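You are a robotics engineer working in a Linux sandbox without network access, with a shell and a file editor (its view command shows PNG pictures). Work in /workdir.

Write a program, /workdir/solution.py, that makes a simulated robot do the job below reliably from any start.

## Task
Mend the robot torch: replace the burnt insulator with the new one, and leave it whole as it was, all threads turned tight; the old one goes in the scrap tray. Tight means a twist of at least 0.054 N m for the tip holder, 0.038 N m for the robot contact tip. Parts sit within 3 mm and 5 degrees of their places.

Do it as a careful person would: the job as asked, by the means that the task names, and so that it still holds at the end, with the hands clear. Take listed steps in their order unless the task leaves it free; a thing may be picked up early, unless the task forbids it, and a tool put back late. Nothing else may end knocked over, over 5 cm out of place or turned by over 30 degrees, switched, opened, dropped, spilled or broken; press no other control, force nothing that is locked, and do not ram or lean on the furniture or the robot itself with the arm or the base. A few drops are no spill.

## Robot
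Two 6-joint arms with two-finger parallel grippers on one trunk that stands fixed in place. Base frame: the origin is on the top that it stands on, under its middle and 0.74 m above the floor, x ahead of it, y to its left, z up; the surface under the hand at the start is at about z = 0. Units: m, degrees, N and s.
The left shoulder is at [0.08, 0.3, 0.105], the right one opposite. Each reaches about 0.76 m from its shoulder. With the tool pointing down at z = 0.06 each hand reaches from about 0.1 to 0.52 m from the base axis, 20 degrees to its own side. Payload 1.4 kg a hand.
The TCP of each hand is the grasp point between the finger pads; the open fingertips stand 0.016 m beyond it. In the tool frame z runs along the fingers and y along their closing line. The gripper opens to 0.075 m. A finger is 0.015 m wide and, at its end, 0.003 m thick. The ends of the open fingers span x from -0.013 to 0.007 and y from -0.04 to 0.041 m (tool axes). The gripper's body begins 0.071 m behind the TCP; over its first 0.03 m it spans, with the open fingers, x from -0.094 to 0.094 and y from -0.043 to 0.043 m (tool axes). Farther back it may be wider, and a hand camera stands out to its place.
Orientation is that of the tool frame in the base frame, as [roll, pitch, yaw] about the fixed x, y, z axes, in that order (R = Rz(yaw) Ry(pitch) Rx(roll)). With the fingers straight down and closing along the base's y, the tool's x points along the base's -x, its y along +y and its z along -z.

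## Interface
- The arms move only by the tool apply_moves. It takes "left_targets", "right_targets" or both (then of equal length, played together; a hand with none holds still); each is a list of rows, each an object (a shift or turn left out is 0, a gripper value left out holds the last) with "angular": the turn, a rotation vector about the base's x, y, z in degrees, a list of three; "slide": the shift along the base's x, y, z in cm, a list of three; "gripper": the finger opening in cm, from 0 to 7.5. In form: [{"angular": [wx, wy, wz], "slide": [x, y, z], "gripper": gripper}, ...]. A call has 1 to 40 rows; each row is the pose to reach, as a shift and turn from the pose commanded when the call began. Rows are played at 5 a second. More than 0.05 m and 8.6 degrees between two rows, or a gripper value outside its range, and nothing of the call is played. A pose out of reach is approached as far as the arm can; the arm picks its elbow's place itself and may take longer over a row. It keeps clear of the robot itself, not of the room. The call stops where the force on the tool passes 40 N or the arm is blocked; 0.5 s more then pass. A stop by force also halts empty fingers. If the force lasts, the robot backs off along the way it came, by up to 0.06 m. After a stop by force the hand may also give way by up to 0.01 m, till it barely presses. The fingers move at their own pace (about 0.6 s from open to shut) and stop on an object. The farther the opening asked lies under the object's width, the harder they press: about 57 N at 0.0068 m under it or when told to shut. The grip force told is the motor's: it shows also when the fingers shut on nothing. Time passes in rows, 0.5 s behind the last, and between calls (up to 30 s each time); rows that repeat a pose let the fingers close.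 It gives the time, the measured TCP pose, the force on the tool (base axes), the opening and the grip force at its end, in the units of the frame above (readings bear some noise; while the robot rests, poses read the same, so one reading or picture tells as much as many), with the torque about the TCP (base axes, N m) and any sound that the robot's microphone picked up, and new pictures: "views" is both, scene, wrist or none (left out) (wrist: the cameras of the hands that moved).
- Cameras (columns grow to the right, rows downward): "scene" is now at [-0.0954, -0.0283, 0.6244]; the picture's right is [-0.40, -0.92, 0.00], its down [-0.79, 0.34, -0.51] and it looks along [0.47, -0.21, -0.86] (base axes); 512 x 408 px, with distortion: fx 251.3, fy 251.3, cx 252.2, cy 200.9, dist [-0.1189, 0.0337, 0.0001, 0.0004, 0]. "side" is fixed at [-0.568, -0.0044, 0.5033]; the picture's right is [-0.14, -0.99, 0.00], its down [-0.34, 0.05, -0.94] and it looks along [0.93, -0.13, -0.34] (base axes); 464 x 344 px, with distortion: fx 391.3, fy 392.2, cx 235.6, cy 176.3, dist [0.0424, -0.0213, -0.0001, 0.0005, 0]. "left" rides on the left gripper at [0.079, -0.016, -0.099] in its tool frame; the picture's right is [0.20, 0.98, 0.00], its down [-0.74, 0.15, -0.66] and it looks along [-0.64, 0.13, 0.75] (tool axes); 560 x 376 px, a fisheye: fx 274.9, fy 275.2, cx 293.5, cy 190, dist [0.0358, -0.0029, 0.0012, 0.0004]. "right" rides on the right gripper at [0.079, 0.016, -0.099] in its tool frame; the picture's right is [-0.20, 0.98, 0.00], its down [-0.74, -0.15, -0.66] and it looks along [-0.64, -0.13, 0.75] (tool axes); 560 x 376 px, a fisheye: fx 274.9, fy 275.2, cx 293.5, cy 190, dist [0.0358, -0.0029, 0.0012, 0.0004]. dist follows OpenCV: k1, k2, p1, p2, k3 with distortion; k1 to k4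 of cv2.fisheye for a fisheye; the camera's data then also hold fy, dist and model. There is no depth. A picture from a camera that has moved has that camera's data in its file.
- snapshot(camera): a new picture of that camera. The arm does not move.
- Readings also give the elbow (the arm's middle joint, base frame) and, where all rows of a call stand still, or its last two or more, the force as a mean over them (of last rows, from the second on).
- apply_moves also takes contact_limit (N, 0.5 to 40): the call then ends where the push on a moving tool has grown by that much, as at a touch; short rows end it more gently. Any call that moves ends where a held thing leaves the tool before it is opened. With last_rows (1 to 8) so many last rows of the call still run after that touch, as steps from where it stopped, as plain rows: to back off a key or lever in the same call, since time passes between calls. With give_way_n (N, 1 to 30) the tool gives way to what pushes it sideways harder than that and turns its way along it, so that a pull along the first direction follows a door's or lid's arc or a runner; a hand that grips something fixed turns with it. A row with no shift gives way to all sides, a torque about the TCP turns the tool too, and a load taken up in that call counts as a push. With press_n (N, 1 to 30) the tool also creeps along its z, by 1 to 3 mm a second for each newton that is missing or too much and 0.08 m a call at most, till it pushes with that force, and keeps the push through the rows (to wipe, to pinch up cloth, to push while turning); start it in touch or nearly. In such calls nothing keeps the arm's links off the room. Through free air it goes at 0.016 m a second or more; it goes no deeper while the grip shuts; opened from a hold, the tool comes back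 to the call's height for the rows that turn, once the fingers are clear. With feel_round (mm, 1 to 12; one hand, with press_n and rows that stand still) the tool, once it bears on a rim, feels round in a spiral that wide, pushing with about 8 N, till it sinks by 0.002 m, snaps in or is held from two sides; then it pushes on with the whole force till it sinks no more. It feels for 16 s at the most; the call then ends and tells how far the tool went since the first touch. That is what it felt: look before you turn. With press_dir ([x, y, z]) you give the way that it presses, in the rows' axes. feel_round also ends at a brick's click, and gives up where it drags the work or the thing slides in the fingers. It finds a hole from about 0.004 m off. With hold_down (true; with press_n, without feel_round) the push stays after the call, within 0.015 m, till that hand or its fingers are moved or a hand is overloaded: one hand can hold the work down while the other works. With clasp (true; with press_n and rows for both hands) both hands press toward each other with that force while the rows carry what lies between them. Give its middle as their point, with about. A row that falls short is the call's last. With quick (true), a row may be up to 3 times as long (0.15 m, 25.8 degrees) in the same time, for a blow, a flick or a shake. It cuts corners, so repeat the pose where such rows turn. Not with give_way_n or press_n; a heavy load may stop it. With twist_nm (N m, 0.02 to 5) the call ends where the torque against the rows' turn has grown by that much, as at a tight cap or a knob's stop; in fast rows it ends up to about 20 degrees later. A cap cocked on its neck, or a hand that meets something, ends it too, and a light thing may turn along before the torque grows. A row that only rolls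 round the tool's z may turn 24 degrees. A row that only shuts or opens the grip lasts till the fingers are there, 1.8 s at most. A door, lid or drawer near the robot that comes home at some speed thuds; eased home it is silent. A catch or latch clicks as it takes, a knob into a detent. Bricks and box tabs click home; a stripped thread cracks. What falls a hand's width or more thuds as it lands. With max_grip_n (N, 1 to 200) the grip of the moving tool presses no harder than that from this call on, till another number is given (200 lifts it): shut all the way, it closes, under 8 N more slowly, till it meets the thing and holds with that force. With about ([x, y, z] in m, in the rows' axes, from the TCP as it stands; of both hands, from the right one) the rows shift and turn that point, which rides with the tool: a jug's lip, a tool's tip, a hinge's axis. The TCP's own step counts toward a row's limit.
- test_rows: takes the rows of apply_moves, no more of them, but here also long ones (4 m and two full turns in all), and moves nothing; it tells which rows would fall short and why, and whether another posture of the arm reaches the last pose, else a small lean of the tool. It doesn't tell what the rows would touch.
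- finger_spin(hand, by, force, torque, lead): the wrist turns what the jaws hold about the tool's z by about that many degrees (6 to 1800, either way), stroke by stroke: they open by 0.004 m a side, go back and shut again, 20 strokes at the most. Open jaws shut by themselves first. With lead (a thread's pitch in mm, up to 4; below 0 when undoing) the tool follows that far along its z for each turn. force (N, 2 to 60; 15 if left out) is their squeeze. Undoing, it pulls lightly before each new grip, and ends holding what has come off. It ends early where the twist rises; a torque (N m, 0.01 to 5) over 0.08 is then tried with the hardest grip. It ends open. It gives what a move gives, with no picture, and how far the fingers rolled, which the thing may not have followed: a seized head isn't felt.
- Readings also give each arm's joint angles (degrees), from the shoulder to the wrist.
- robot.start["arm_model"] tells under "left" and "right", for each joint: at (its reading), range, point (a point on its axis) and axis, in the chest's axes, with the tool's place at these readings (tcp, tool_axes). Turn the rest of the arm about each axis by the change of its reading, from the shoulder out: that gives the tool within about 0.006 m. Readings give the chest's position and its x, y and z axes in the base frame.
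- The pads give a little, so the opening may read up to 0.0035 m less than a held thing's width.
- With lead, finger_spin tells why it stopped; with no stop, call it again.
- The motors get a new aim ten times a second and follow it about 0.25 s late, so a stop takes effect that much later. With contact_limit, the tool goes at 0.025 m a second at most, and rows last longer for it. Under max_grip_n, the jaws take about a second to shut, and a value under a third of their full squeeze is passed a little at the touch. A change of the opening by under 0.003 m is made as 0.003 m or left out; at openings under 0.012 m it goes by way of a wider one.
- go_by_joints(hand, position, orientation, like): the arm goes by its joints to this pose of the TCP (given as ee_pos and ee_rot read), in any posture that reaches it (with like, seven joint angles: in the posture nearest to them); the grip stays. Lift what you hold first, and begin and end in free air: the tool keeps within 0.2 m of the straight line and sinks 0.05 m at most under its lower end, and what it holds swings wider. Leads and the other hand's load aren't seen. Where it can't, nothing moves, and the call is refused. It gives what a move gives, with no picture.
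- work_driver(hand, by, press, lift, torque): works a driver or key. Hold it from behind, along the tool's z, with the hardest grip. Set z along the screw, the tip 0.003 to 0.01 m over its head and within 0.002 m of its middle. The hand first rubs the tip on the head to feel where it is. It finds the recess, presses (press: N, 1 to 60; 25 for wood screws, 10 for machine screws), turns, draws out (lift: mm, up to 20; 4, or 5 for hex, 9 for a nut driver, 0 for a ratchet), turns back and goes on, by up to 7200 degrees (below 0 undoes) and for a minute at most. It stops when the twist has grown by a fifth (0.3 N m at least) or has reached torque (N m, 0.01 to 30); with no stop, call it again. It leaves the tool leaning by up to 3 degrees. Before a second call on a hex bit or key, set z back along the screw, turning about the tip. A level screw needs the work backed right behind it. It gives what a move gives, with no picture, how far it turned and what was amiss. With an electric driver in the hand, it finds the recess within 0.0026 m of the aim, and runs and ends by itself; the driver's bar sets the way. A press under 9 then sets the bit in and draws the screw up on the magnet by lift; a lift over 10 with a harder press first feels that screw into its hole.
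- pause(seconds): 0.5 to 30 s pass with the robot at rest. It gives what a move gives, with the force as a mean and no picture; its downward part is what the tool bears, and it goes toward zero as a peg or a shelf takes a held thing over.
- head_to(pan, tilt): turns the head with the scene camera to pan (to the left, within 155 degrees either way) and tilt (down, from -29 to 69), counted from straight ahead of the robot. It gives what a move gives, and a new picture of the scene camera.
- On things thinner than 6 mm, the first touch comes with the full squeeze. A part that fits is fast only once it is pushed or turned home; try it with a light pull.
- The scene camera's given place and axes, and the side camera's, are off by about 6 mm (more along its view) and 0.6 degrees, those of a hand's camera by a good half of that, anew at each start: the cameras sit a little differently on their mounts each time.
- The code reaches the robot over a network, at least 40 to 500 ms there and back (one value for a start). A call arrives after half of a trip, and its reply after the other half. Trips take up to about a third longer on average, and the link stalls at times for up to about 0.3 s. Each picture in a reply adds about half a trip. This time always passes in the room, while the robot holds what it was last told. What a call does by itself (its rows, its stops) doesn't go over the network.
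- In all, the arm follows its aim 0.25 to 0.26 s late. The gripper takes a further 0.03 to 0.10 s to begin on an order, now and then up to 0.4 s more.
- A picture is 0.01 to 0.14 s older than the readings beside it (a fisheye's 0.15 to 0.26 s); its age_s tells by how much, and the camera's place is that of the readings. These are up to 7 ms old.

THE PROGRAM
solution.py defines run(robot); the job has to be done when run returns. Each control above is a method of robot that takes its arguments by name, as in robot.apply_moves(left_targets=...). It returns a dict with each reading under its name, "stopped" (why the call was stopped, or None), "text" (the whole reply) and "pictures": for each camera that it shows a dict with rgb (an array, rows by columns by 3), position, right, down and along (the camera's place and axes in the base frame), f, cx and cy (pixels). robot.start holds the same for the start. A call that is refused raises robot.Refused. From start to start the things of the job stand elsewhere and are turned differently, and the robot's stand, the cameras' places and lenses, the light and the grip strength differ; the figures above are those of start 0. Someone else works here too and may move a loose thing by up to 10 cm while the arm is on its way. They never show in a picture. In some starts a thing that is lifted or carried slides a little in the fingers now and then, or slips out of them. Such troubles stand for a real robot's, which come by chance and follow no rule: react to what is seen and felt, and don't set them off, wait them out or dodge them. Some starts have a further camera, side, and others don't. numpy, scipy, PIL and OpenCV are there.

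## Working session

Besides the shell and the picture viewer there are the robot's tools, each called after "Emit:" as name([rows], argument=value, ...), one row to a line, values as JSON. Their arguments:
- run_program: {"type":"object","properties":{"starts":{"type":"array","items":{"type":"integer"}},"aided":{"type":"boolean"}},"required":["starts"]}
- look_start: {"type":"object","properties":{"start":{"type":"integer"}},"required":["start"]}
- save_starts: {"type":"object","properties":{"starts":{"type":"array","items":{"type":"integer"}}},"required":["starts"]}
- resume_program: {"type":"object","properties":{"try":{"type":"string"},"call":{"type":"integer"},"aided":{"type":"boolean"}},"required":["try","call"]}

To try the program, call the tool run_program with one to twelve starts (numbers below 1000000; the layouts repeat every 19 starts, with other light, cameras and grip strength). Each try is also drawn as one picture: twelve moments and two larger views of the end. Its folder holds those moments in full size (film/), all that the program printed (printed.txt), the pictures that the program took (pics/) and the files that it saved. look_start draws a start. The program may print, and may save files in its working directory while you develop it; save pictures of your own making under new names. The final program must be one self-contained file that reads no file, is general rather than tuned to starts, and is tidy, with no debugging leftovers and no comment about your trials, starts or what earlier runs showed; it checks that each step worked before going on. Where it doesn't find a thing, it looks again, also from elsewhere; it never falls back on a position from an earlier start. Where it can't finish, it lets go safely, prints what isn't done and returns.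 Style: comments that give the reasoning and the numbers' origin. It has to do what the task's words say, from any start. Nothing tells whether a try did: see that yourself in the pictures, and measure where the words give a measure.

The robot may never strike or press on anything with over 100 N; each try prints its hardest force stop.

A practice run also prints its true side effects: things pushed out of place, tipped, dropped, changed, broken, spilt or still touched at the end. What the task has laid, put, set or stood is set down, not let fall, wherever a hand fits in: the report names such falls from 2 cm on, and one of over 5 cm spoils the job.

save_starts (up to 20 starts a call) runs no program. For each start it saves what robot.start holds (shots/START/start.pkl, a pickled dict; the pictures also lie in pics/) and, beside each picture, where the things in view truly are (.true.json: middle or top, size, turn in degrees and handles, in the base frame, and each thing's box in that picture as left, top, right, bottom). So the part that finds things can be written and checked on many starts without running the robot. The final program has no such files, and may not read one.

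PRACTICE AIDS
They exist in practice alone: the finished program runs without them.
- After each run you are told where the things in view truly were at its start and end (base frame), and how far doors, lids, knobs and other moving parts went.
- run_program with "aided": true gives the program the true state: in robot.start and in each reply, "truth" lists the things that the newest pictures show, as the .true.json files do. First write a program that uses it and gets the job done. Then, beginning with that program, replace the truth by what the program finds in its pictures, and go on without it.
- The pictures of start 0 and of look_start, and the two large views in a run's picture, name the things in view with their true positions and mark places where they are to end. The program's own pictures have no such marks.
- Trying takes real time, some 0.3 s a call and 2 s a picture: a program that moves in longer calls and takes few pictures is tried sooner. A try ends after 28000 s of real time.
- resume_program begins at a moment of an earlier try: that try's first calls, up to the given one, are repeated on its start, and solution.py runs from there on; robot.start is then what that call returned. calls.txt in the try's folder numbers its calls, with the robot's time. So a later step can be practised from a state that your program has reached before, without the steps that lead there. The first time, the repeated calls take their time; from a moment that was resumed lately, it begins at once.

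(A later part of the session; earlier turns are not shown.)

View /workdir/pics/a.png

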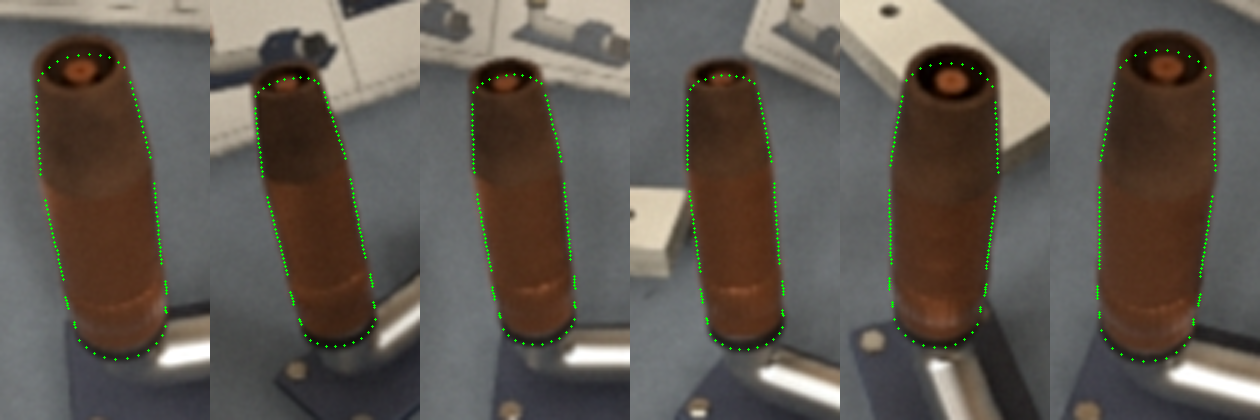

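```bash
cd /workdir && ls && md5sum solution.py final_c.py && wc -l src/*.py solution.py && ls runs | tail -5 && cat dev/build.py && cat dev/lost.py && cat dev/x.py
```

```text
__pycache__
dev
final_a.py
final_b.py
final_c.py
inv.py
mont.py
pics
runs
shots
solution.py
src
src_019
src_026
start0
surveys
d6f05b3028115fb0a22adb7fd2867b2c  solution.py
1920d5bf094ea42937bc92b3c2849181  final_c.py
   249 src/a_geom.py
   160 src/b_hand.py
   187 src/c_calib.py
   127 src/d_shape.py
   304 src/e_room.py
    89 src/f_hold.py
   910 src/g_job.py
  2026 solution.py
  4052 total
041_start554719
041_start632081
041_start677817
042_start190127
042_start352336
import sys,glob
src=''.join(open(f).read() for f in sorted(glob.glob('/workdir/src/*.py')))
open('/workdir/dev/core.py','w').write(src)
for e in sys.argv[1:]: src+='\n'+open(e).read()
open('/workdir/solution.py','w').write(src)
# resume in the middle of a step, after a part was lost
_sh=Job.shift
def _lost_shift(j,part,leave):
    if 'lost' in DEV:
        d='/workdir/runs/'+DEV['resume']; n=DEV['call']
        e=[e for e in pickle.load(open(d+'/send.pkl','rb')) if e['n']<=n][-1]
        h=j.hand; h.snapped=False; h._read(j.robot.start); h.aim,h.sag=e['aim'],e['sag']; j.robot.n=n
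        j.hold=None; j.note(part,np.array(DEV.pop('lost'))*MM); j.__dict__.update(DEV.get('state',{}))
    return _sh(j,part,leave)
Job.shift=_lost_shift
# ---- dev helpers: logging round the real program
import pickle, copy, time, traceback, sys
np.set_printoptions(precision=2,suppress=True,linewidth=190)
import builtins
def log(*a):
    with open('log.txt','a') as f: builtins.print(*a,file=f)
def say(*a): log('>>>',*a); builtins.print(*a)
class Rec:
    def __init__(s,robot,n=0): s._r=robot; s.n=n; s.start=robot.start; s.Refused=robot.Refused; s.last=robot.start
    def __getattr__(s,k):
        f=getattr(s._r,k)
        def g(**kw):
            r=f(**kw); s.n+=1; s.last=r
            extra=[l for l in r['text'].split('\n') if l.startswith(('heard','stopped')) or 'short' in l]; extra=[e[-70:] for e in extra]
            if extra: log(f"    ![{s.n}] t={r.get('t')} {extra}")
            return r
        return g
def slim(w): return {k:v for k,v in w.__dict__.items() if k not in ('tones','colours','gradients')}
def load_views(path):
    out=[]
    ds=[]
    with open(path,'rb') as f:
        while f.peek(1):
            d=pickle.load(f); ds+=d if isinstance(d,list) else [d]
    for d in ds:
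        if d['hidden'].ndim==1: d['hidden']=np.unpackbits(d['hidden']).reshape(d['rgb'].shape[:2])>0
        v=View.__new__(View); v.carried=np.zeros(d['rgb'].shape[:2],bool); v.__dict__.update(d); out.append(v)
    return out
def truth(r,name):
    for t in r.get('truth',[]) or []:
        if name in t['name'] and 'centre' in t: return t
PARTS={p.name:p for p in (NOZZLE,DIFFUSER,HOLDER,BURNT,FRESH)}
class Pk(pickle.Pickler):
    def persistent_id(s,o):
        if isinstance(o,Part): return 'P'+o.name
        if isinstance(o,Rec): return 'R'
        if isinstance(o,type) and o in (Job,Hand,Chain,Room,Hold,View): return 'C'+o.__name__
def unpickle(path,robot=None):
    class U(pickle.Unpickler):
        def persistent_load(s,k): return robot if k=='R' else PARTS[k[1:]] if k[0]=='P' else globals()[k[1:]]
    return U(open(path,'rb')).load()
LOG=[]; VIEWS=[]; DEV={}
def _wrap(cls,name,after):
    f=getattr(cls,name)
    def g(self,*a,**k):
        r=f(self,*a,**k); after(self,r,*a,**k); return r
    setattr(cls,name,g)
def _sent(h,r,aims,opening=None,**o):
    LOG.append(dict(n=h.robot.n,t=h.reply['t'],aim=np.array(aims[-1]),q=h.q.copy(),p=h.pose()[0],sag=h.sag.copy(),F=h.force,T=h.torque,w=h.width,o=o,opening=opening,stop=r))
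_wrap(Hand,'send',_sent)
def _looked(h,v):
    v.n=h.robot.n; v.truth=h.robot.last.get('truth'); j=DEV.get('job'); v.stage=DEV.get('stage')
    v.held=None if j is None or j.hold is None else (j.hold.part.name,j.hold.lean,j.hold.foot.copy(),j.hold.axis.copy())
    d=slim(v); d['hidden']=np.packbits(d['hidden']); d.pop('carried',None)
    with open('all.views','ab') as f: pickle.dump(d,f)
_wrap(Hand,'look',_looked)
def at(j): return f"[{j.robot.n}|{j.hand.reply['t']:.0f}s]"
def tt(j,part):
    t=truth(j.robot.last,{'nozzle':'nozzle','diffuser':'diffuser'}.get(part.name,part.name))
    return '' if not t else f" *{t['centre']} y{t['yaw']} t{t['tilt']}"
FITS=[]; _refit=refit
def refit(*a):
    r=_refit(*a); FITS.append(r); del FITS[:-40]; return r
_as=Hold.as_seen
def _as_seen(h,view):
    FITS.clear(); r=_as(h,view); j=DEV.get('job')
    def d(f): return f"d={(f[0]+f[1]*h.pinch-h.foot-h.axis*h.pinch)*1000} a={np.degrees(np.cross(h.axis,f[1]))[:2]} s={f[2]:.2f}"
    w=max(FITS[1:],key=lambda f:f[2],default=None)
    if j: log(f"  {at(j)} hold {h.part.name} {d(FITS[0])}"+(f" | wide {d(w)}" if w else '')+(' CHANGED' if r is not h else '')+tt(j,h.part))
    return r
Hold.as_seen=_as_seen
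_wrap(Job,'height_on_torch',lambda j,r,part,view: log(f"  {at(j)} seat {part.name} dz={(FITS[-1][0][2]-part.seat)*1000:.1f} share {FITS[-1][2]:.2f}{tt(j,part)}"))
_wrap(Job,'inspect',lambda j,r,part,point,floor,*a: log(f"  {at(j)} inspect {part.name} at {point*1000} -> "+(f"foot {r[1]*1000} axis {r[2]} share {r[0]:.2f}" if r[3] else 'no')+tt(j,part)))
_wrap(Job,'close_on',lambda j,r,part: log(f"  {at(j)} grip {part.name} w={j.hand.width*1000:.1f} lean {j.hold.lean:.1f} tilt {j.hold.tilt:.0f} yaw {wrap(j.hand.yaw()-j.outward(j.hand.pose()[0])):.0f} at {j.held_foot()*1000}"))
_wrap(Job,'let_go',lambda j,r,foot: log(f"  {at(j)} let go at {foot*1000} r={beside(foot,j.hand.chain.foot):.2f}"))
DEV['axis']=np.zeros(3); _ins=Job.insert; _br=Job.bring; PECKS=[]
def _bring(j,foot,yaw,step=0.004,**o):
    r=_br(j,foot,yaw,step,**o)
    if step==0.0015: PECKS.append(np.r_[(turn(-UP*yaw)@(j.held_foot()-DEV['axis']))[:2],r]*1000)
    return r
def _insert(j,axis,mouth,rest,yaw,*a):
    PECKS.clear(); DEV['axis']=axis; part=j.hold.part
    try: _ins(j,axis,mouth,rest,yaw,*a)
    finally: log(f"  {at(j)} pecks {len(PECKS)}: "+' '.join('(%.1f %.1f %.1f)'%tuple(p) for p in PECKS)+(f" dz={(j.feet[part][2]-rest)*1000:.1f}" if part in j.feet else ''))
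Job.bring=_bring; Job.insert=_insert
_wrap(Job,'twist',lambda j,r,hold,z,lag,most: log(f"  {at(j)} twist {r} lags",np.array([abs(e['aim'][5]-e['sag'][5]-e['q'][5]) for e in LOG[-8:]]).round(1)))
def _surveyed(j,r):
    t=truth(j.robot.start,'nozzle')
    log(f"  {at(j)} offset {j.hand.offset} mount {j.hand.mount} torch {j.torch*1000} {t and t['centre']} cloud {j.room.cloud and j.room.cloud.n}")
_wrap(Job,'survey',_surveyed)
_steps=Job.steps
def _logged_steps(job):
    def step(k,name,f,*args):
        def g():
            again=DEV.get('stage')==k; DEV['stage']=k; DEV['job']=job
            if again: return f(*args)
            if job.hand is not None:
                reply,job.hand.reply=job.hand.reply,None
                with open(f'{k}.ck','wb') as o: Pk(o).dump((job.robot.n,{a:b for a,b in job.__dict__.items() if a!='scenes'}))
                job.hand.reply=reply
            log(f"{k} {name} (call {job.robot.n}, real {time.time()-DEV['t0']:.0f}s)"); sys.stdout.flush()
            f(*args)
        def h():
            try: g()
            except Astray: raise
            except Exception: log(''.join(l for l in traceback.format_exc().splitlines(True) if 'File' in l or l[0]!=' ')[-500:]); raise
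        return name,h
    # the two survey steps share the number 0
    return [step(k,*s) for k,s in ((max(i-1,0),s) for i,s in enumerate(_steps(job))) if DEV.get('first',0)<=k<DEV.get('last',99)]
Job.steps=_logged_steps
_run=run
def run(robot):
    DEV['t0']=time.time(); robot=Rec(robot); globals()['print']=say
    if DEV.get('resume'):
        robot.n,state=unpickle('/workdir/runs/%s/%d.ck'%(DEV['resume'],DEV['first']),robot)
        def init(job,r): job.__dict__.update(state); job.hand.reply=robot.start; job.goal=job.goal or (np.zeros(3),np.eye(3)); job.__dict__.setdefault("shunned",[np.zeros(3)])
        Job.__init__=init
    try: _run(robot)
    finally:
        pickle.dump(LOG,open('send.pkl','wb'))
        import resource; log(f"end real {time.time()-DEV['t0']:.0f}s cpu {time.process_time():.0f}s mem {resource.getrusage(0).ru_maxrss//1024}MB")
_sight=sight
def sight(views,part,foot,half):
    r=_sight(views,part,foot,half)
    with open('sights.txt','a') as f: builtins.print(DEV.get('stage'),sys._getframe(1).f_code.co_name,part.name.replace(' ','_'),'%.2f'%FITS[-1][2],file=f)
    return r
```

```bash
cd /workdir && sed -n 1,470p src/g_job.py
```

```text
# ---------------------------------------------------------------- the job

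class Job:
    SPREAD = 14 * MM  # how much wider than a part the fingers open
    PITCH = 1.25 * MM  # the holder's thread, M8
    FREE = 4 * MM  # how far above its seat the holder rests when its thread is out
    NEST = 9 * MM  # the height of the holder's foot when it stands in the parked diffuser
    # Viewpoints for the calibration, round the nozzle: outward, leftward, height, yaw, lean, the lean's direction.
    # They move every joint both ways and keep the fingertips 2 cm above the nozzle.
    VIEWPOINTS = [(-0.03, 0.0, 0.19, 0, 20, 0), (-0.08, 0.06, 0.20, -35, 25, -20), (0.03, 0.09, 0.22, -70, 30, -10),
                  (0.0, 0.04, 0.185, -75, 12, 0), (-0.12, 0.0, 0.24, 0, 25, 0), (-0.10, -0.02, 0.18, 10, 5, 0),
                  (-0.08, -0.06, 0.20, 35, 25, 25), (0.0, -0.04, 0.185, 75, 12, 0), (0.03, -0.09, 0.22, 70, 30, 10),
                  (0.0, 0.0, 0.26, 0, 35, 0), (-0.04, 0.02, 0.185, -20, 35, 15), (-0.02, -0.01, 0.185, 20, 20, -20)]

    def __init__(self, robot):
        self.robot = robot
        self.room = Room()
        self.hand = self.hold = self.torch = self.tray = None
        self.feet, self.axes = {}, {}  # of the parts that are not in the hand
        self.scenes = [View(robot.start["pictures"]["scene"])]  # the head's pictures during the survey
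        self.goal = np.zeros(3), np.eye(3)  # the pose last made for
        self.failed = []  # those at which this step was blocked
        self.tries = 0  # how often it has gone astray
        self.shunned = [np.zeros(3)]  # no part is parked here: by the head's pole, or at places that proved bad
        self.nest_seen = False  # whether the parked diffuser was where it is noted, when last looked for
        self.screwed = True  # whether the holder is in its thread
        self.flats = 0.0  # a yaw at which the fingers meet flats of the holder's hexagon

    def note(self, part, foot, axis=UP):
        """Keep where a part is. Off the torch it is one more post; on it, it makes the torch higher."""
        self.room.posts.pop(part, None)
        self.feet.pop(part, None)
        if foot is not None:
            self.feet[part], self.axes[part] = foot, axis
            if not self.on_torch(part):
                line = np.linspace(foot, foot + axis * part.height, 1 if self.stands(part) else 7)
                top = foot[2] + part.height if self.stands(part) else line[:, 2].max() + part.radius
                self.room.posts[part] = (line, part.radius, top)
        tops = [foot[2] + other.height for other, foot in self.feet.items() if self.on_torch(other)]
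        self.room.posts["torch"] = (self.torch, NOZZLE.radius, max(tops + [HOLDER.mouth]))

    def on_torch(self, part):
        return self.feet[part][2] > 0.04 and beside(self.feet[part], self.torch) < 0.01

    def stands(self, part):
        return self.axes[part][2] > 0.95

    # ------------------------------------------------------------ moving about

    def outward(self, point):
        return bearing(point - self.hand.chain.foot)

    def clearance(self, p, R, opening, ignore=(), carried=None):
        """The least gap between the room and the hand in any of these poses; the more overlap, the further below 0."""
        points = hand_points(opening)
        tips = points[:, 2] > -0.015  # these alone may come down to the table
        if carried is not None:
            points, tips = np.vstack([points, carried.points()]), np.r_[tips, [False] * len(carried.points())]
        points = np.atleast_2d(p)[:, None] + points @ np.reshape(R, (-1, 3, 3)).transpose(0, 2, 1)
        gaps = np.minimum(self.room.gaps(points, ignore), np.where(tips, 1.0, points[..., 2]))
        return gaps.min() if gaps.min() > 0 else -0.02 - 1e-3 * (gaps <= 0).sum(1).max()

    def elbow_room(self, p, R, part, ignore, enough):
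        """The open hand's clearance at a part, as far as it matters. It counts less where a try has failed already."""
        room = min(self.clearance(p, R, part.across + self.SPREAD, ignore), enough)
        failures = sum(beside(p, a) < 0.015 and norm(turn_of(R @ A.T)) < 25 for a, A in self.failed)
        return room * 0.3 ** failures if room > 0 else room - 0.01 * failures

    def way_to(self, p, R, opening):
        """Joint angles up, across and down to a pose, no higher than it takes to pass everything by 18 mm."""
        hand = self.hand
        ends = [hand.pose(), (p, R)]
        # Close to its own base the hand can't rise straight up: it slants outward as it does.
        slants = [max(0.17 - beside(a, hand.chain.foot), 0.0) * heading(self.outward(a)) for a, _ in ends]
        best_gap, best_path = 0.004, None
        for z in np.arange(max(a[2] + norm(slant) for (a, _), slant in zip(ends, slants)), 0.3, 0.015):
            tops = [at_height(a + slant, z) for (a, _), slant in zip(ends, slants)]
            first, last = [(top, hand.leant(top, A)) for top, (_, A) in zip(tops, ends)]
            rows = max(norm(last[0] - first[0]) / 0.025, norm(turn_of(last[1] @ first[1].T)) / 7.5)
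            across = np.linspace(hand.joints_for(*first)[0], hand.joints_for(*last)[0], int(rows) + 2)
            path = np.vstack([hand.line(*first, 0.02)[:-1], across, hand.line(p, R, 0.015, start=last)])
            if np.isfinite(path).all():
                gap = self.clearance(*hand.pose(across), max(hand.width, opening or 0), carried=self.hold)
                if gap > best_gap + 0.5 * MM:
                    best_gap, best_path = gap, path
                if gap > 0.018:
                    break
        return best_path

    def go(self, path, opening=None):
        """Run a free way. The soft arm can be held up without any stop by force, so its arrival is checked too."""
        hand = self.hand
        stopped = hand.follow(path, opening=opening)
        self.check_grip()
        if stopped != "out of reach" and (stopped or norm(hand.pose()[0] - hand.pose(path[-1])[0]) > 0.015):
            hand.follow(path[np.abs(path - hand.q).max(1).argmin()::-1], free=False)
            raise Blocked("the hand was held up on its way")
        return stopped

    def travel(self, p, R, opening=None):
        self.goal = p, R
        path = self.way_to(p, self.hand.leant(p, R), opening)
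        if path is None:
            raise Blocked("there is no clear way for the hand")
        # The robot keeps its arm off its own body, which the plan doesn't know of.
        if self.go(path, opening) and norm(self.hand.pose()[0] - p) > 5 * MM:
            raise Blocked("the arm fell short of its pose")

    def step_back(self, rise):
        """Raise the hand."""
        p, R = self.hand.pose()
        p = p + rise * UP
        self.hand.move(p, self.hand.leant(p, R), 0.008)

    def best_yaw(self, hold, foot, rise, ignore):
        """(merit, yaw) for taking or leaving a part at this foot and `rise` above it; the merit is mostly clearance."""
        out = self.outward(foot)
        most = 105 if beside(foot, self.hand.chain.foot) > 0.14 else 60  # nearer, the wrist would meet the arm
        yaws = out + np.arange(-most, most + 1, 15.0)
        p, R = (np.array(a) for a in zip(*[hold.pose(foot, yaw) for yaw in yaws]))
        q = self.hand.joints_for(p - 3 * MM * UP, R) + self.hand.joints_for(p + rise * UP, R)
        # A part that has to be laid down should lie across the arm's direction: there the wrist leans farthest.
        liking = -0.006 * (hold.tilt > 45) * np.abs(R @ hold.axis @ heading(out)) - 2e-5 * np.abs(yaws - out)
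        options = [(self.elbow_room(p[k], R[k], hold.part, ignore, 0.02) + liking[k], yaws[k])
                   for k in np.flatnonzero(np.isfinite(q[:, 0]))]
        return max(options, default=(-np.inf, out))

    # ------------------------------------------------------------ looking

    def look(self):
        view = self.hand.look()
        if self.hold is not None:
            part = self.hold.part
            view.carried = silhouette(view, view.tool_p + view.tool_R @ (self.hold.foot - 0.01 * self.hold.axis),
                                      view.tool_R @ self.hold.axis, part.radius + 4 * MM, part.height + 0.015)
        return view

    def look_at(self, point, distance, aside=0.0, ignore=()):
        """A picture with the fingers pointing at a point, from about `aside` degrees off the arm's own direction."""
        hand, out = self.hand, self.outward(point)
        at, axes = hand.camera()
        # The hand can't stand over a point close to its own base, but the wide lens sees that from beside.
        aim = point + max(0.18 - beside(point, hand.chain.foot), 0.0) * heading(out)
        options = itertools.product((0.0, 0.03, 0.06, 0.1), range(-90, 91, 15), (8, 20, 35, -8, -25))
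        for more, yaw, lean in sorted(options, key=lambda o: o[0] / 0.03 + (abs(o[1] - aside) + abs(o[2] - 8)) / 30):
            R = tool_axes(out + yaw, lean)
            p = aim - (distance + more) * R[:, 2]
            sight_line = np.linspace(p + R @ at, point, 30)
            right, down, along = (point - sight_line[0]) @ R @ axes
            if (abs(right) < 0.8 * along and abs(down) < 0.5 * along and hand.reaches(p, R)
                    and self.clearance(p, R, hand.width, carried=self.hold) > 0.012
                    and self.room.gaps(sight_line[sight_line[:, 2] > Room.CLAMP], ignore).min(initial=1) > 0):
                path = self.way_to(p, R, None)
                if path is not None:
                    self.go(path)
                    return self.look()
        return None

    def scene(self, pan=None):
        reply = self.robot.snapshot(camera="scene") if pan is None else self.robot.head_to(pan=float(pan), tilt=60.0)
        return View(reply["pictures"]["scene"])

    def look_around(self, place=None):
        """Pictures from higher up: of a place from three sides, or else of the table all round the arm."""
        spots = [(self.hand.chain.foot + 0.2 * heading(self.outward(self.torch) + swing), aside)
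                 for swing, aside in ((0, 0), (40, 60), (-40, -60), (80, 0), (-80, 0))]
        for spot, aside in spots if place is None else [(place, 0), (place, 75), (place, -75)]:
            view = self.look_at(at_height(spot, 0.06), 0.11, aside)
            if view is not None:
                yield view
            # The hand now stands elsewhere, so the head may see what it hid.
            yield self.scene(bearing(spot))

    def survey(self):
        """Find the torch, calibrate the arm on its side of the table, and map what stands about."""
        scenes = self.scenes
        pan = self.robot.start["head pan, tilt"][0]
        for swing in (0, 25, -25, 50, -50, None):
            found = part_blobs(scenes[-1], NOZZLE, NOZZLE.seat + NOZZLE.band.mean())
            if found:
                break
            if swing is None:
                raise Trouble("the torch was not found")
            scenes.append(self.scene(pan + swing))
        self.torch = at_height(found[0], 0.0)
        hand = self.hand = Hand(self.robot, "left" if self.torch[1] > 0 else "right")
        p, R = hand.pose()
        hand.move(at_height(p, 0.195), hand.leant(at_height(p, 0.205), R), opening=0.075)
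        out, views = self.outward(self.torch), []
        for ahead, left, z, yaw, lean, toward in self.VIEWPOINTS:
            p = self.torch + ahead * heading(out) + left * heading(out + 90) + z * UP
            q = hand.joints_for(p, hand.leant(p, tool_axes(out + yaw, lean, out + toward)))[0]
            if np.isfinite(q).all():
                hand.follow(np.linspace(hand.q, q, int(np.abs(q - hand.q).max() / 7) + 2)[1:])
                views.append(hand.look())
                if abs(left) > 0.08:
                    scenes.append(self.scene())
        points = calibrate(hand, views)

        # The arm's own frame is off by up to a centimetre and a degree or so: stand it by the nozzle's axis.
        foot = sight(views, NOZZLE, at_height(self.torch, NOZZLE.seat), 0.035)
        if foot is None:
            raise Trouble("the hand's camera did not find the nozzle")
        foot, axis, _ = refit(views, NOZZLE, foot, UP, (5, 5, 5), 2)
        # Only its ends tell its height, and the black collar 5 mm below passes for its foot: try several heights.
        fits = [refit(views, NOZZLE, foot + dz * MM * axis, axis, (5, 5, 5), 2) for dz in range(-12, 13, 3)]
        foot, axis, _ = refit(views, NOZZLE, *max(fits, key=lambda fit: fit[2])[:2], (5, 5, 5), 2)
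        R = turn(np.degrees(np.cross(axis, UP)))
        t = at_height(self.torch, NOZZLE.seat) - R @ foot
        hand.chain.shift(R, t)
        for view in views:
            hand.place(view)

        for part in (NOZZLE, DIFFUSER, HOLDER, BURNT):
            self.note(part, at_height(self.torch, part.seat))
        other = Hand(self.robot, "right" if hand.side == "left" else "left")
        # The robot itself: the head's pole on its foot, both arms' bases, and the idle hand.
        self.room.posts.update(pole=(np.zeros(3), 0.025, 0.7), socket=(np.zeros(3), 0.06, 0.03),
                               base=(hand.chain.foot, 0.055, 0.25), plate=(hand.chain.foot, 0.07, 0.01),
                               far_base=(other.chain.foot, 0.1, 0.4), idle=(other.pose()[0], 0.11, 0.4))
        self.room.add_points(points @ R.T + t)
        self.room.add_views(scenes)
        self.room.add_views(views)

    def find_things(self):
        for view in itertools.chain(self.scenes[::-1], self.look_around(self.torch), self.look_around()):
            if self.tray is None:
                self.tray = next(iter(blobs(view, "yellow", 0.012, TRAY_AREA)), None)
            if FRESH not in self.feet:
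                self.note(FRESH, next((at_height(p, 0.0) for p in part_blobs(view, FRESH, FRESH.band.mean())), None))
            if self.tray is not None and FRESH in self.feet:
                return
        raise Trouble("the tray was not found" if self.tray is None else "the new insulator was not found")

    def at_hand(self, point):
        """Whether a point of the table is within the arm's reach and not behind the robot."""
        return beside(point, self.hand.chain.foot) < 0.58 and point[0] > -0.03

    def leads(self, view, part, near):
        """Places within reach where a picture shows a part's colour, known things aside; the nearest come first."""
        taken = np.zeros_like(view.hidden)
        for other, (feet, radius, top) in self.room.posts.items():
            # The small rings pass for no other part, and one that falls on them takes their place.
            if other not in (part, DIFFUSER, FRESH, BURNT):
                taken |= silhouette(view, feet * [1, 1, 0], UP, radius, top)
        # Its colour is higher up if it stands than if it lies; the height between suits both.
        points = part_blobs(view, part, (part.band.mean() + part.across / 2) / 2)
        points = [p for p in points if self.at_hand(p) and not looked_up(view, taken, p)]
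        return sorted(points, key=lambda p: beside(p, near))

    def inspect(self, part, point, floor, sides=(-30, 30)):
        """Look closely from two sides for a part whose colour may be at a point.

        Returns the share of its outline that was found, its foot, its axis and the pictures.
        """
        views, nothing = [], (0.0, point, UP, [])
        self.note(part, at_height(point, floor))
        for aside in sides:
            view = self.look_at(at_height(point, floor + part.height), 0.045, aside, (part,))
            if view is None:
                return nothing
            views.append(view)
            ground = TRAY_FLOOR * in_tray(view, at_height(point, TRAY_FLOOR))
            floor = max(floor, ground)
            foot = sight([view], part, at_height(point, floor), 0.014)
            leads = [foot + part.band.mean() * UP] if foot is not None else self.leads(view, part, point)
            if not leads:
                return nothing
            if beside(leads[0], point) > 0.04 and len(views) == 1:
                self.note(part, at_height(leads[0], floor))
            point = leads[0]
        foot, axis, share = find_pose(views, part, point, floor)
        foot, axis = part.levelled(foot, axis)
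        # The two views tell the height to 2 mm, at worst 6. Only near the torch is there a low plate to rest on.
        above = foot[2] - floor if axis[2] > 0.95 else foot[2] + axis[2] * part.waist - part.across / 2 - ground
        if above < (4 if beside(foot, self.torch) < Room.CLAMP_REACH else 8) * MM:
            ray = views[-1].p - foot - axis * part.band.mean()
            foot = foot - ray * above / ray[2]
        # The torch's pale steel tube passes for a lying diffuser with up to 0.7, so such a find counts less.
        share -= 0.15 * (part is DIFFUSER and axis[2] < 0.95)
        return share * self.at_hand(foot), foot, axis, views

    def search(self, part, middle, floor):
        """Finds of a part, one after the other: at the place of its middle, round that, and anywhere on the table.

        Each comes with the share of the outline that it takes to settle for the best so far.
        Of a true part, 0.6 to 0.95 is found, and down to 0.45 where it glints or is partly hidden.
        """
        tried, sides = [], [(-30, 30), (-75, -15), (75, 15)]  # for the first, second and third look at one place
        # A fall, or someone's hand, takes a part no farther than 0.1 m as a rule.
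        for views, reach, bar in ((self.look_around(middle), 0.16, 0.53), (self.look_around(), 1.0, 0.45)):
            leads = (p for view in views for p in self.leads(view, part, middle) if beside(p, middle) < reach)
            for point in itertools.chain([middle], leads):
                before = sum(beside(point, other) < 0.03 for other in tried)
                if before < len(sides) and len(tried) < 30:
                    tried.append(point)
                    yield self.inspect(part, point, floor, sides[before]), 0.6
            yield (0.0,), bar

    def locate(self, part):
        """Find a loose part, standing, lying or leaning. Returns close pictures of it."""
        last, best = self.feet[part], (0.0,)
        over_torch = beside(last, self.torch) < 0.03
        if over_torch and self.fell_on_torch(part):
            return []
        middle = last + self.axes[part] * part.band.mean()
        for count, (find, bar) in enumerate(self.search(part, middle, last[2] * self.stands(part))):
            best = max(best, find, key=lambda f: f[0])
            if best[0] > bar:
                _, foot, axis, views = best
                self.note(part, foot, axis)
                self.room.add_views(views, part)
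                return views
            if count == 1 and self.fell_on_torch(part):
                return []
        raise Trouble(f"the {part.name} was not found")

    def fell_on_torch(self, part):
        """Look whether a lost part has dropped onto the torch."""
        view = self.look_at(at_height(self.torch, part.seat + part.height + 0.01), 0.045, 0, ("torch",))
        z = self.height_on_torch(part, view)
        # The insulator may hang askew half way down the stub; then only its colour tells.
        askew = at_height(self.torch, part.seat + 6 * MM)
        if z is None and part is FRESH and view is not None and coloured(view, part, askew) > 0.4:
            z = askew[2]
        if z is not None:
            self.note(part, at_height(self.torch, z))
        return z is not None

    def height_on_torch(self, part, view):
        """The height of a part's foot on the torch's axis, as a picture shows it; None if it isn't there."""
        if view is None:
            return None
        foot = best_place(view, part, at_height(self.torch, part.seat), np.arange(-3, 24, 0.5)[:, None] * MM * UP)[1]
        foot, _, share = refit([view], part, foot, UP, (0.4, 0.4, 3))
        # The white diffuser's outline is faint against the table: about half of it is found, none if it is missing.
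        return foot[2] if share > (0.25 if part is DIFFUSER else 0.35) else None

    def sits(self, part, rest):
        """Whether a part on the torch is down to its rest; in doubt, a second look from aside decides.

        Well seated parts read up to 3.3 mm high. A part on an edge is at least 9 mm high, but a nozzle
        short of its catch only 6, so that is judged more strictly unless the catch was heard.
        """
        limit = rest + (3.3 if part is NOZZLE and not self.hand.snapped else 5.0) * MM
        z = self.height_on_torch(part, self.look())
        if z is None or z > limit:
            top = at_height(self.torch, rest + part.height)
            z = self.height_on_torch(part, self.look_at(top, 0.035, 45, ("torch",)))
        if z is None:
            self.note(part, self.torch)
            raise Astray(f"the {part.name} is not on the torch")
        self.note(part, at_height(self.torch, z if z > limit else rest))
        return z <= limit

    # ------------------------------------------------------------ taking

    def check_grip(self):
        told = "left the tool" in (self.hand.reply["stopped"] or "")
        if self.hold is not None and (told or self.hand.width < 0.4 * self.hold.part.across):
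            part, below = self.hold.part, at_height(self.held_foot(), 0.0)
            self.hold = None
            self.note(part, below)
            raise Astray(f"the {part.name} left the fingers")

    def check_hold(self):
        """Look at the part in the fingers. If it has slid, all that was planned for it is void. Returns the picture."""
        view, before = self.look(), self.hold
        self.check_grip()
        self.hold = before.as_seen(view)
        if self.hold is not before:
            raise Astray(f"the {before.part.name} has slid in the fingers")
        return view

    def held_foot(self):
        p, R = self.hand.pose()
        return p + R @ self.hold.foot

    def delivers(self, hold, spare=0.0):
        """Whether the arm, with this hold, reaches high enough over the torch or far enough over the tray."""
        goal = at_height(self.torch, hold.part.over + 0.012)
        if hold.part is BURNT:
            goal = at_height(self.tray + 0.02 * heading(self.outward(self.tray)), 0.055)
        return self.hand.reaches(*hold.pose(goal + spare * UP, self.outward(goal)))

    def standing_grasp(self, part, to_carry):
        """The tool's pose on an upright part: clear of its neighbours and, if it can be, fit to deliver the part."""
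        foot, options = self.feet[part], []
        ignore = ("torch",) if self.on_torch(part) else (part, DIFFUSER) if part is HOLDER else (part,)
        rise = part.over + 0.008 - foot[2] if self.on_torch(part) and to_carry else 0.02
        for lean in (6, 10, 14, 18, 24, 31, 38, -5, -15, -23, -31):
            hold = Hold.planned(part, lean)
            merit, yaw = self.best_yaw(hold, foot, rise, ignore)
            # A hold that can't deliver costs a detour by a free place, which is still better than a tight squeeze.
            # Leaning back, the hand places a part less well.
            cost = 0.017 * (not self.delivers(hold, 4 * MM)) + 0.001 * (lean < 0)
            options.append((merit - 1e-4 * abs(lean) - cost * to_carry, hold.pose(foot, yaw)))
        return max(options, key=lambda option: option[0])

    def lying_grasp(self, part, foot, axis):
        """(merit, pose, foot, axis): the tool across a lying part, leant so that the wrist can then stand the part up.

        The merit is above 0 if it can. A ring stands on either end, so foot and axis may come back reversed.
        A long part that is hemmed in can also be taken nearer its foot, and laid down elsewhere.
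        """
        ends = [(foot, axis)] + [(foot + axis * part.height, -axis)] * int(part.height < 2 * part.radius)
        options = [(-np.inf, None, foot, axis)]
        for pinch, about, lean in itertools.product(part.lying_pinches, (0, 180), range(-35, 36, 5)):
            R = tool_axes(bearing(axis) + about, lean)
            # The fingertips reach past the axis, but stay 1 mm above the ground.
            past = min(4 * MM, part.across / 2 - MM - Hold.CORNER * abs(np.sin(np.radians(lean))))
            p = foot + axis * pinch - past * UP - R @ Hold.PINCH
            if self.hand.reaches(np.array([p, p + 0.025 * UP]), R):
                room = self.elbow_room(p, R, part, (part,), 0.009)
                for end, along in ends:
                    hold = Hold(part, R.T @ (end - p), R.T @ along)
                    # Holds that lean back can be set down at fewer places; those that lean far back, hardly anywhere.
                    cost = 0.0065 if hold.tilt > 45 or hold.lean < -40 else 5e-5 * hold.tilt + 0.001 * (hold.lean < 0)
                    options.append((room - 0.003 - cost - 1e-5 * abs(hold.lean), (p, R), end, along))
        return max(options, key=lambda option: option[0])

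    def reach_for(self, part, views=(), to_carry=True):
        """Bring the open fingers round a part. A last picture from just above it, with `views`, sets the aim."""
        hand = self.hand
        if self.stands(part):
            merit, pose = self.standing_grasp(part, to_carry)
        else:
            merit, pose, *lie = self.lying_grasp(part, self.feet[part], self.axes[part])
            self.note(part, *lie)
        if merit == -np.inf:
            raise Trouble(f"the {part.name} is out of the arm's reach")
        (p, R), foot, axis = pose, self.feet[part], self.axes[part]
        opening = part.across + self.SPREAD
        room, without_nozzle = (self.clearance(p, R, opening, ignore) for ignore in ((part,), (part, NOZZLE)))
        if room < min(without_nozzle, 0):
            self.move_nozzle()
            raise Astray(f"the nozzle stood too close to the {part.name}")
        self.travel(p + 0.015 * UP, R, opening)
        if views:
            view = self.look()
            if self.stands(part):
                sightings = [(v, sight([v], part, foot, 4 * MM)) for v in (*views, view)]
                there = sightings[-1][1] is not None
                new = intersect([s for s in sightings if s[1] is not None], foot[2]) if there else foot, UP
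            else:
                guess = best_place(view, part, foot, square_of_shifts(4 * MM, 0.7 * MM), axis)[1]
                *new, share = refit([view], part, guess, axis, (2, 2, 0.6), 2)
                new, there = part.levelled(*new), share > 0.35
            if not there:
                raise Astray(f"the {part.name} has been moved")
            self.note(part, *new)
            p = p + new[0] - foot + (new[1] - axis) * ((p + R @ Hold.PINCH - foot) @ axis)
        if hand.move(p, R, 0.005, contact_limit=10) and hand.pose()[0][2] > p[2] + 3 * MM:
            self.step_back(0.015)
            raise Blocked(f"the fingers met something on their way to the {part.name}")
        hand.settle(p, R, Hold.PINCH, 0.7 * MM)

    def close_on(self, part):
        """Shut the fingers on a part, and work out its place in them from where the arm has come to rest."""
        hand = self.hand
        hand.grip(0.0, part.squeeze)
        widest = HEXAGON if part is HOLDER and not self.stands(part) else part.across
        if not part.across - 3.5 * MM < hand.width < widest + 2 * MM:
            bare_neck = part is DIFFUSER and self.on_torch(part) and abs(hand.width - HOLDER.across) < 2 * MM
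            hand.grip(max(hand.width, part.across) + self.SPREAD)
            if bare_neck:
                # The diffuser has come away inside the nozzle after all, so look for it under that.
                self.note(DIFFUSER, self.feet[NOZZLE])
```

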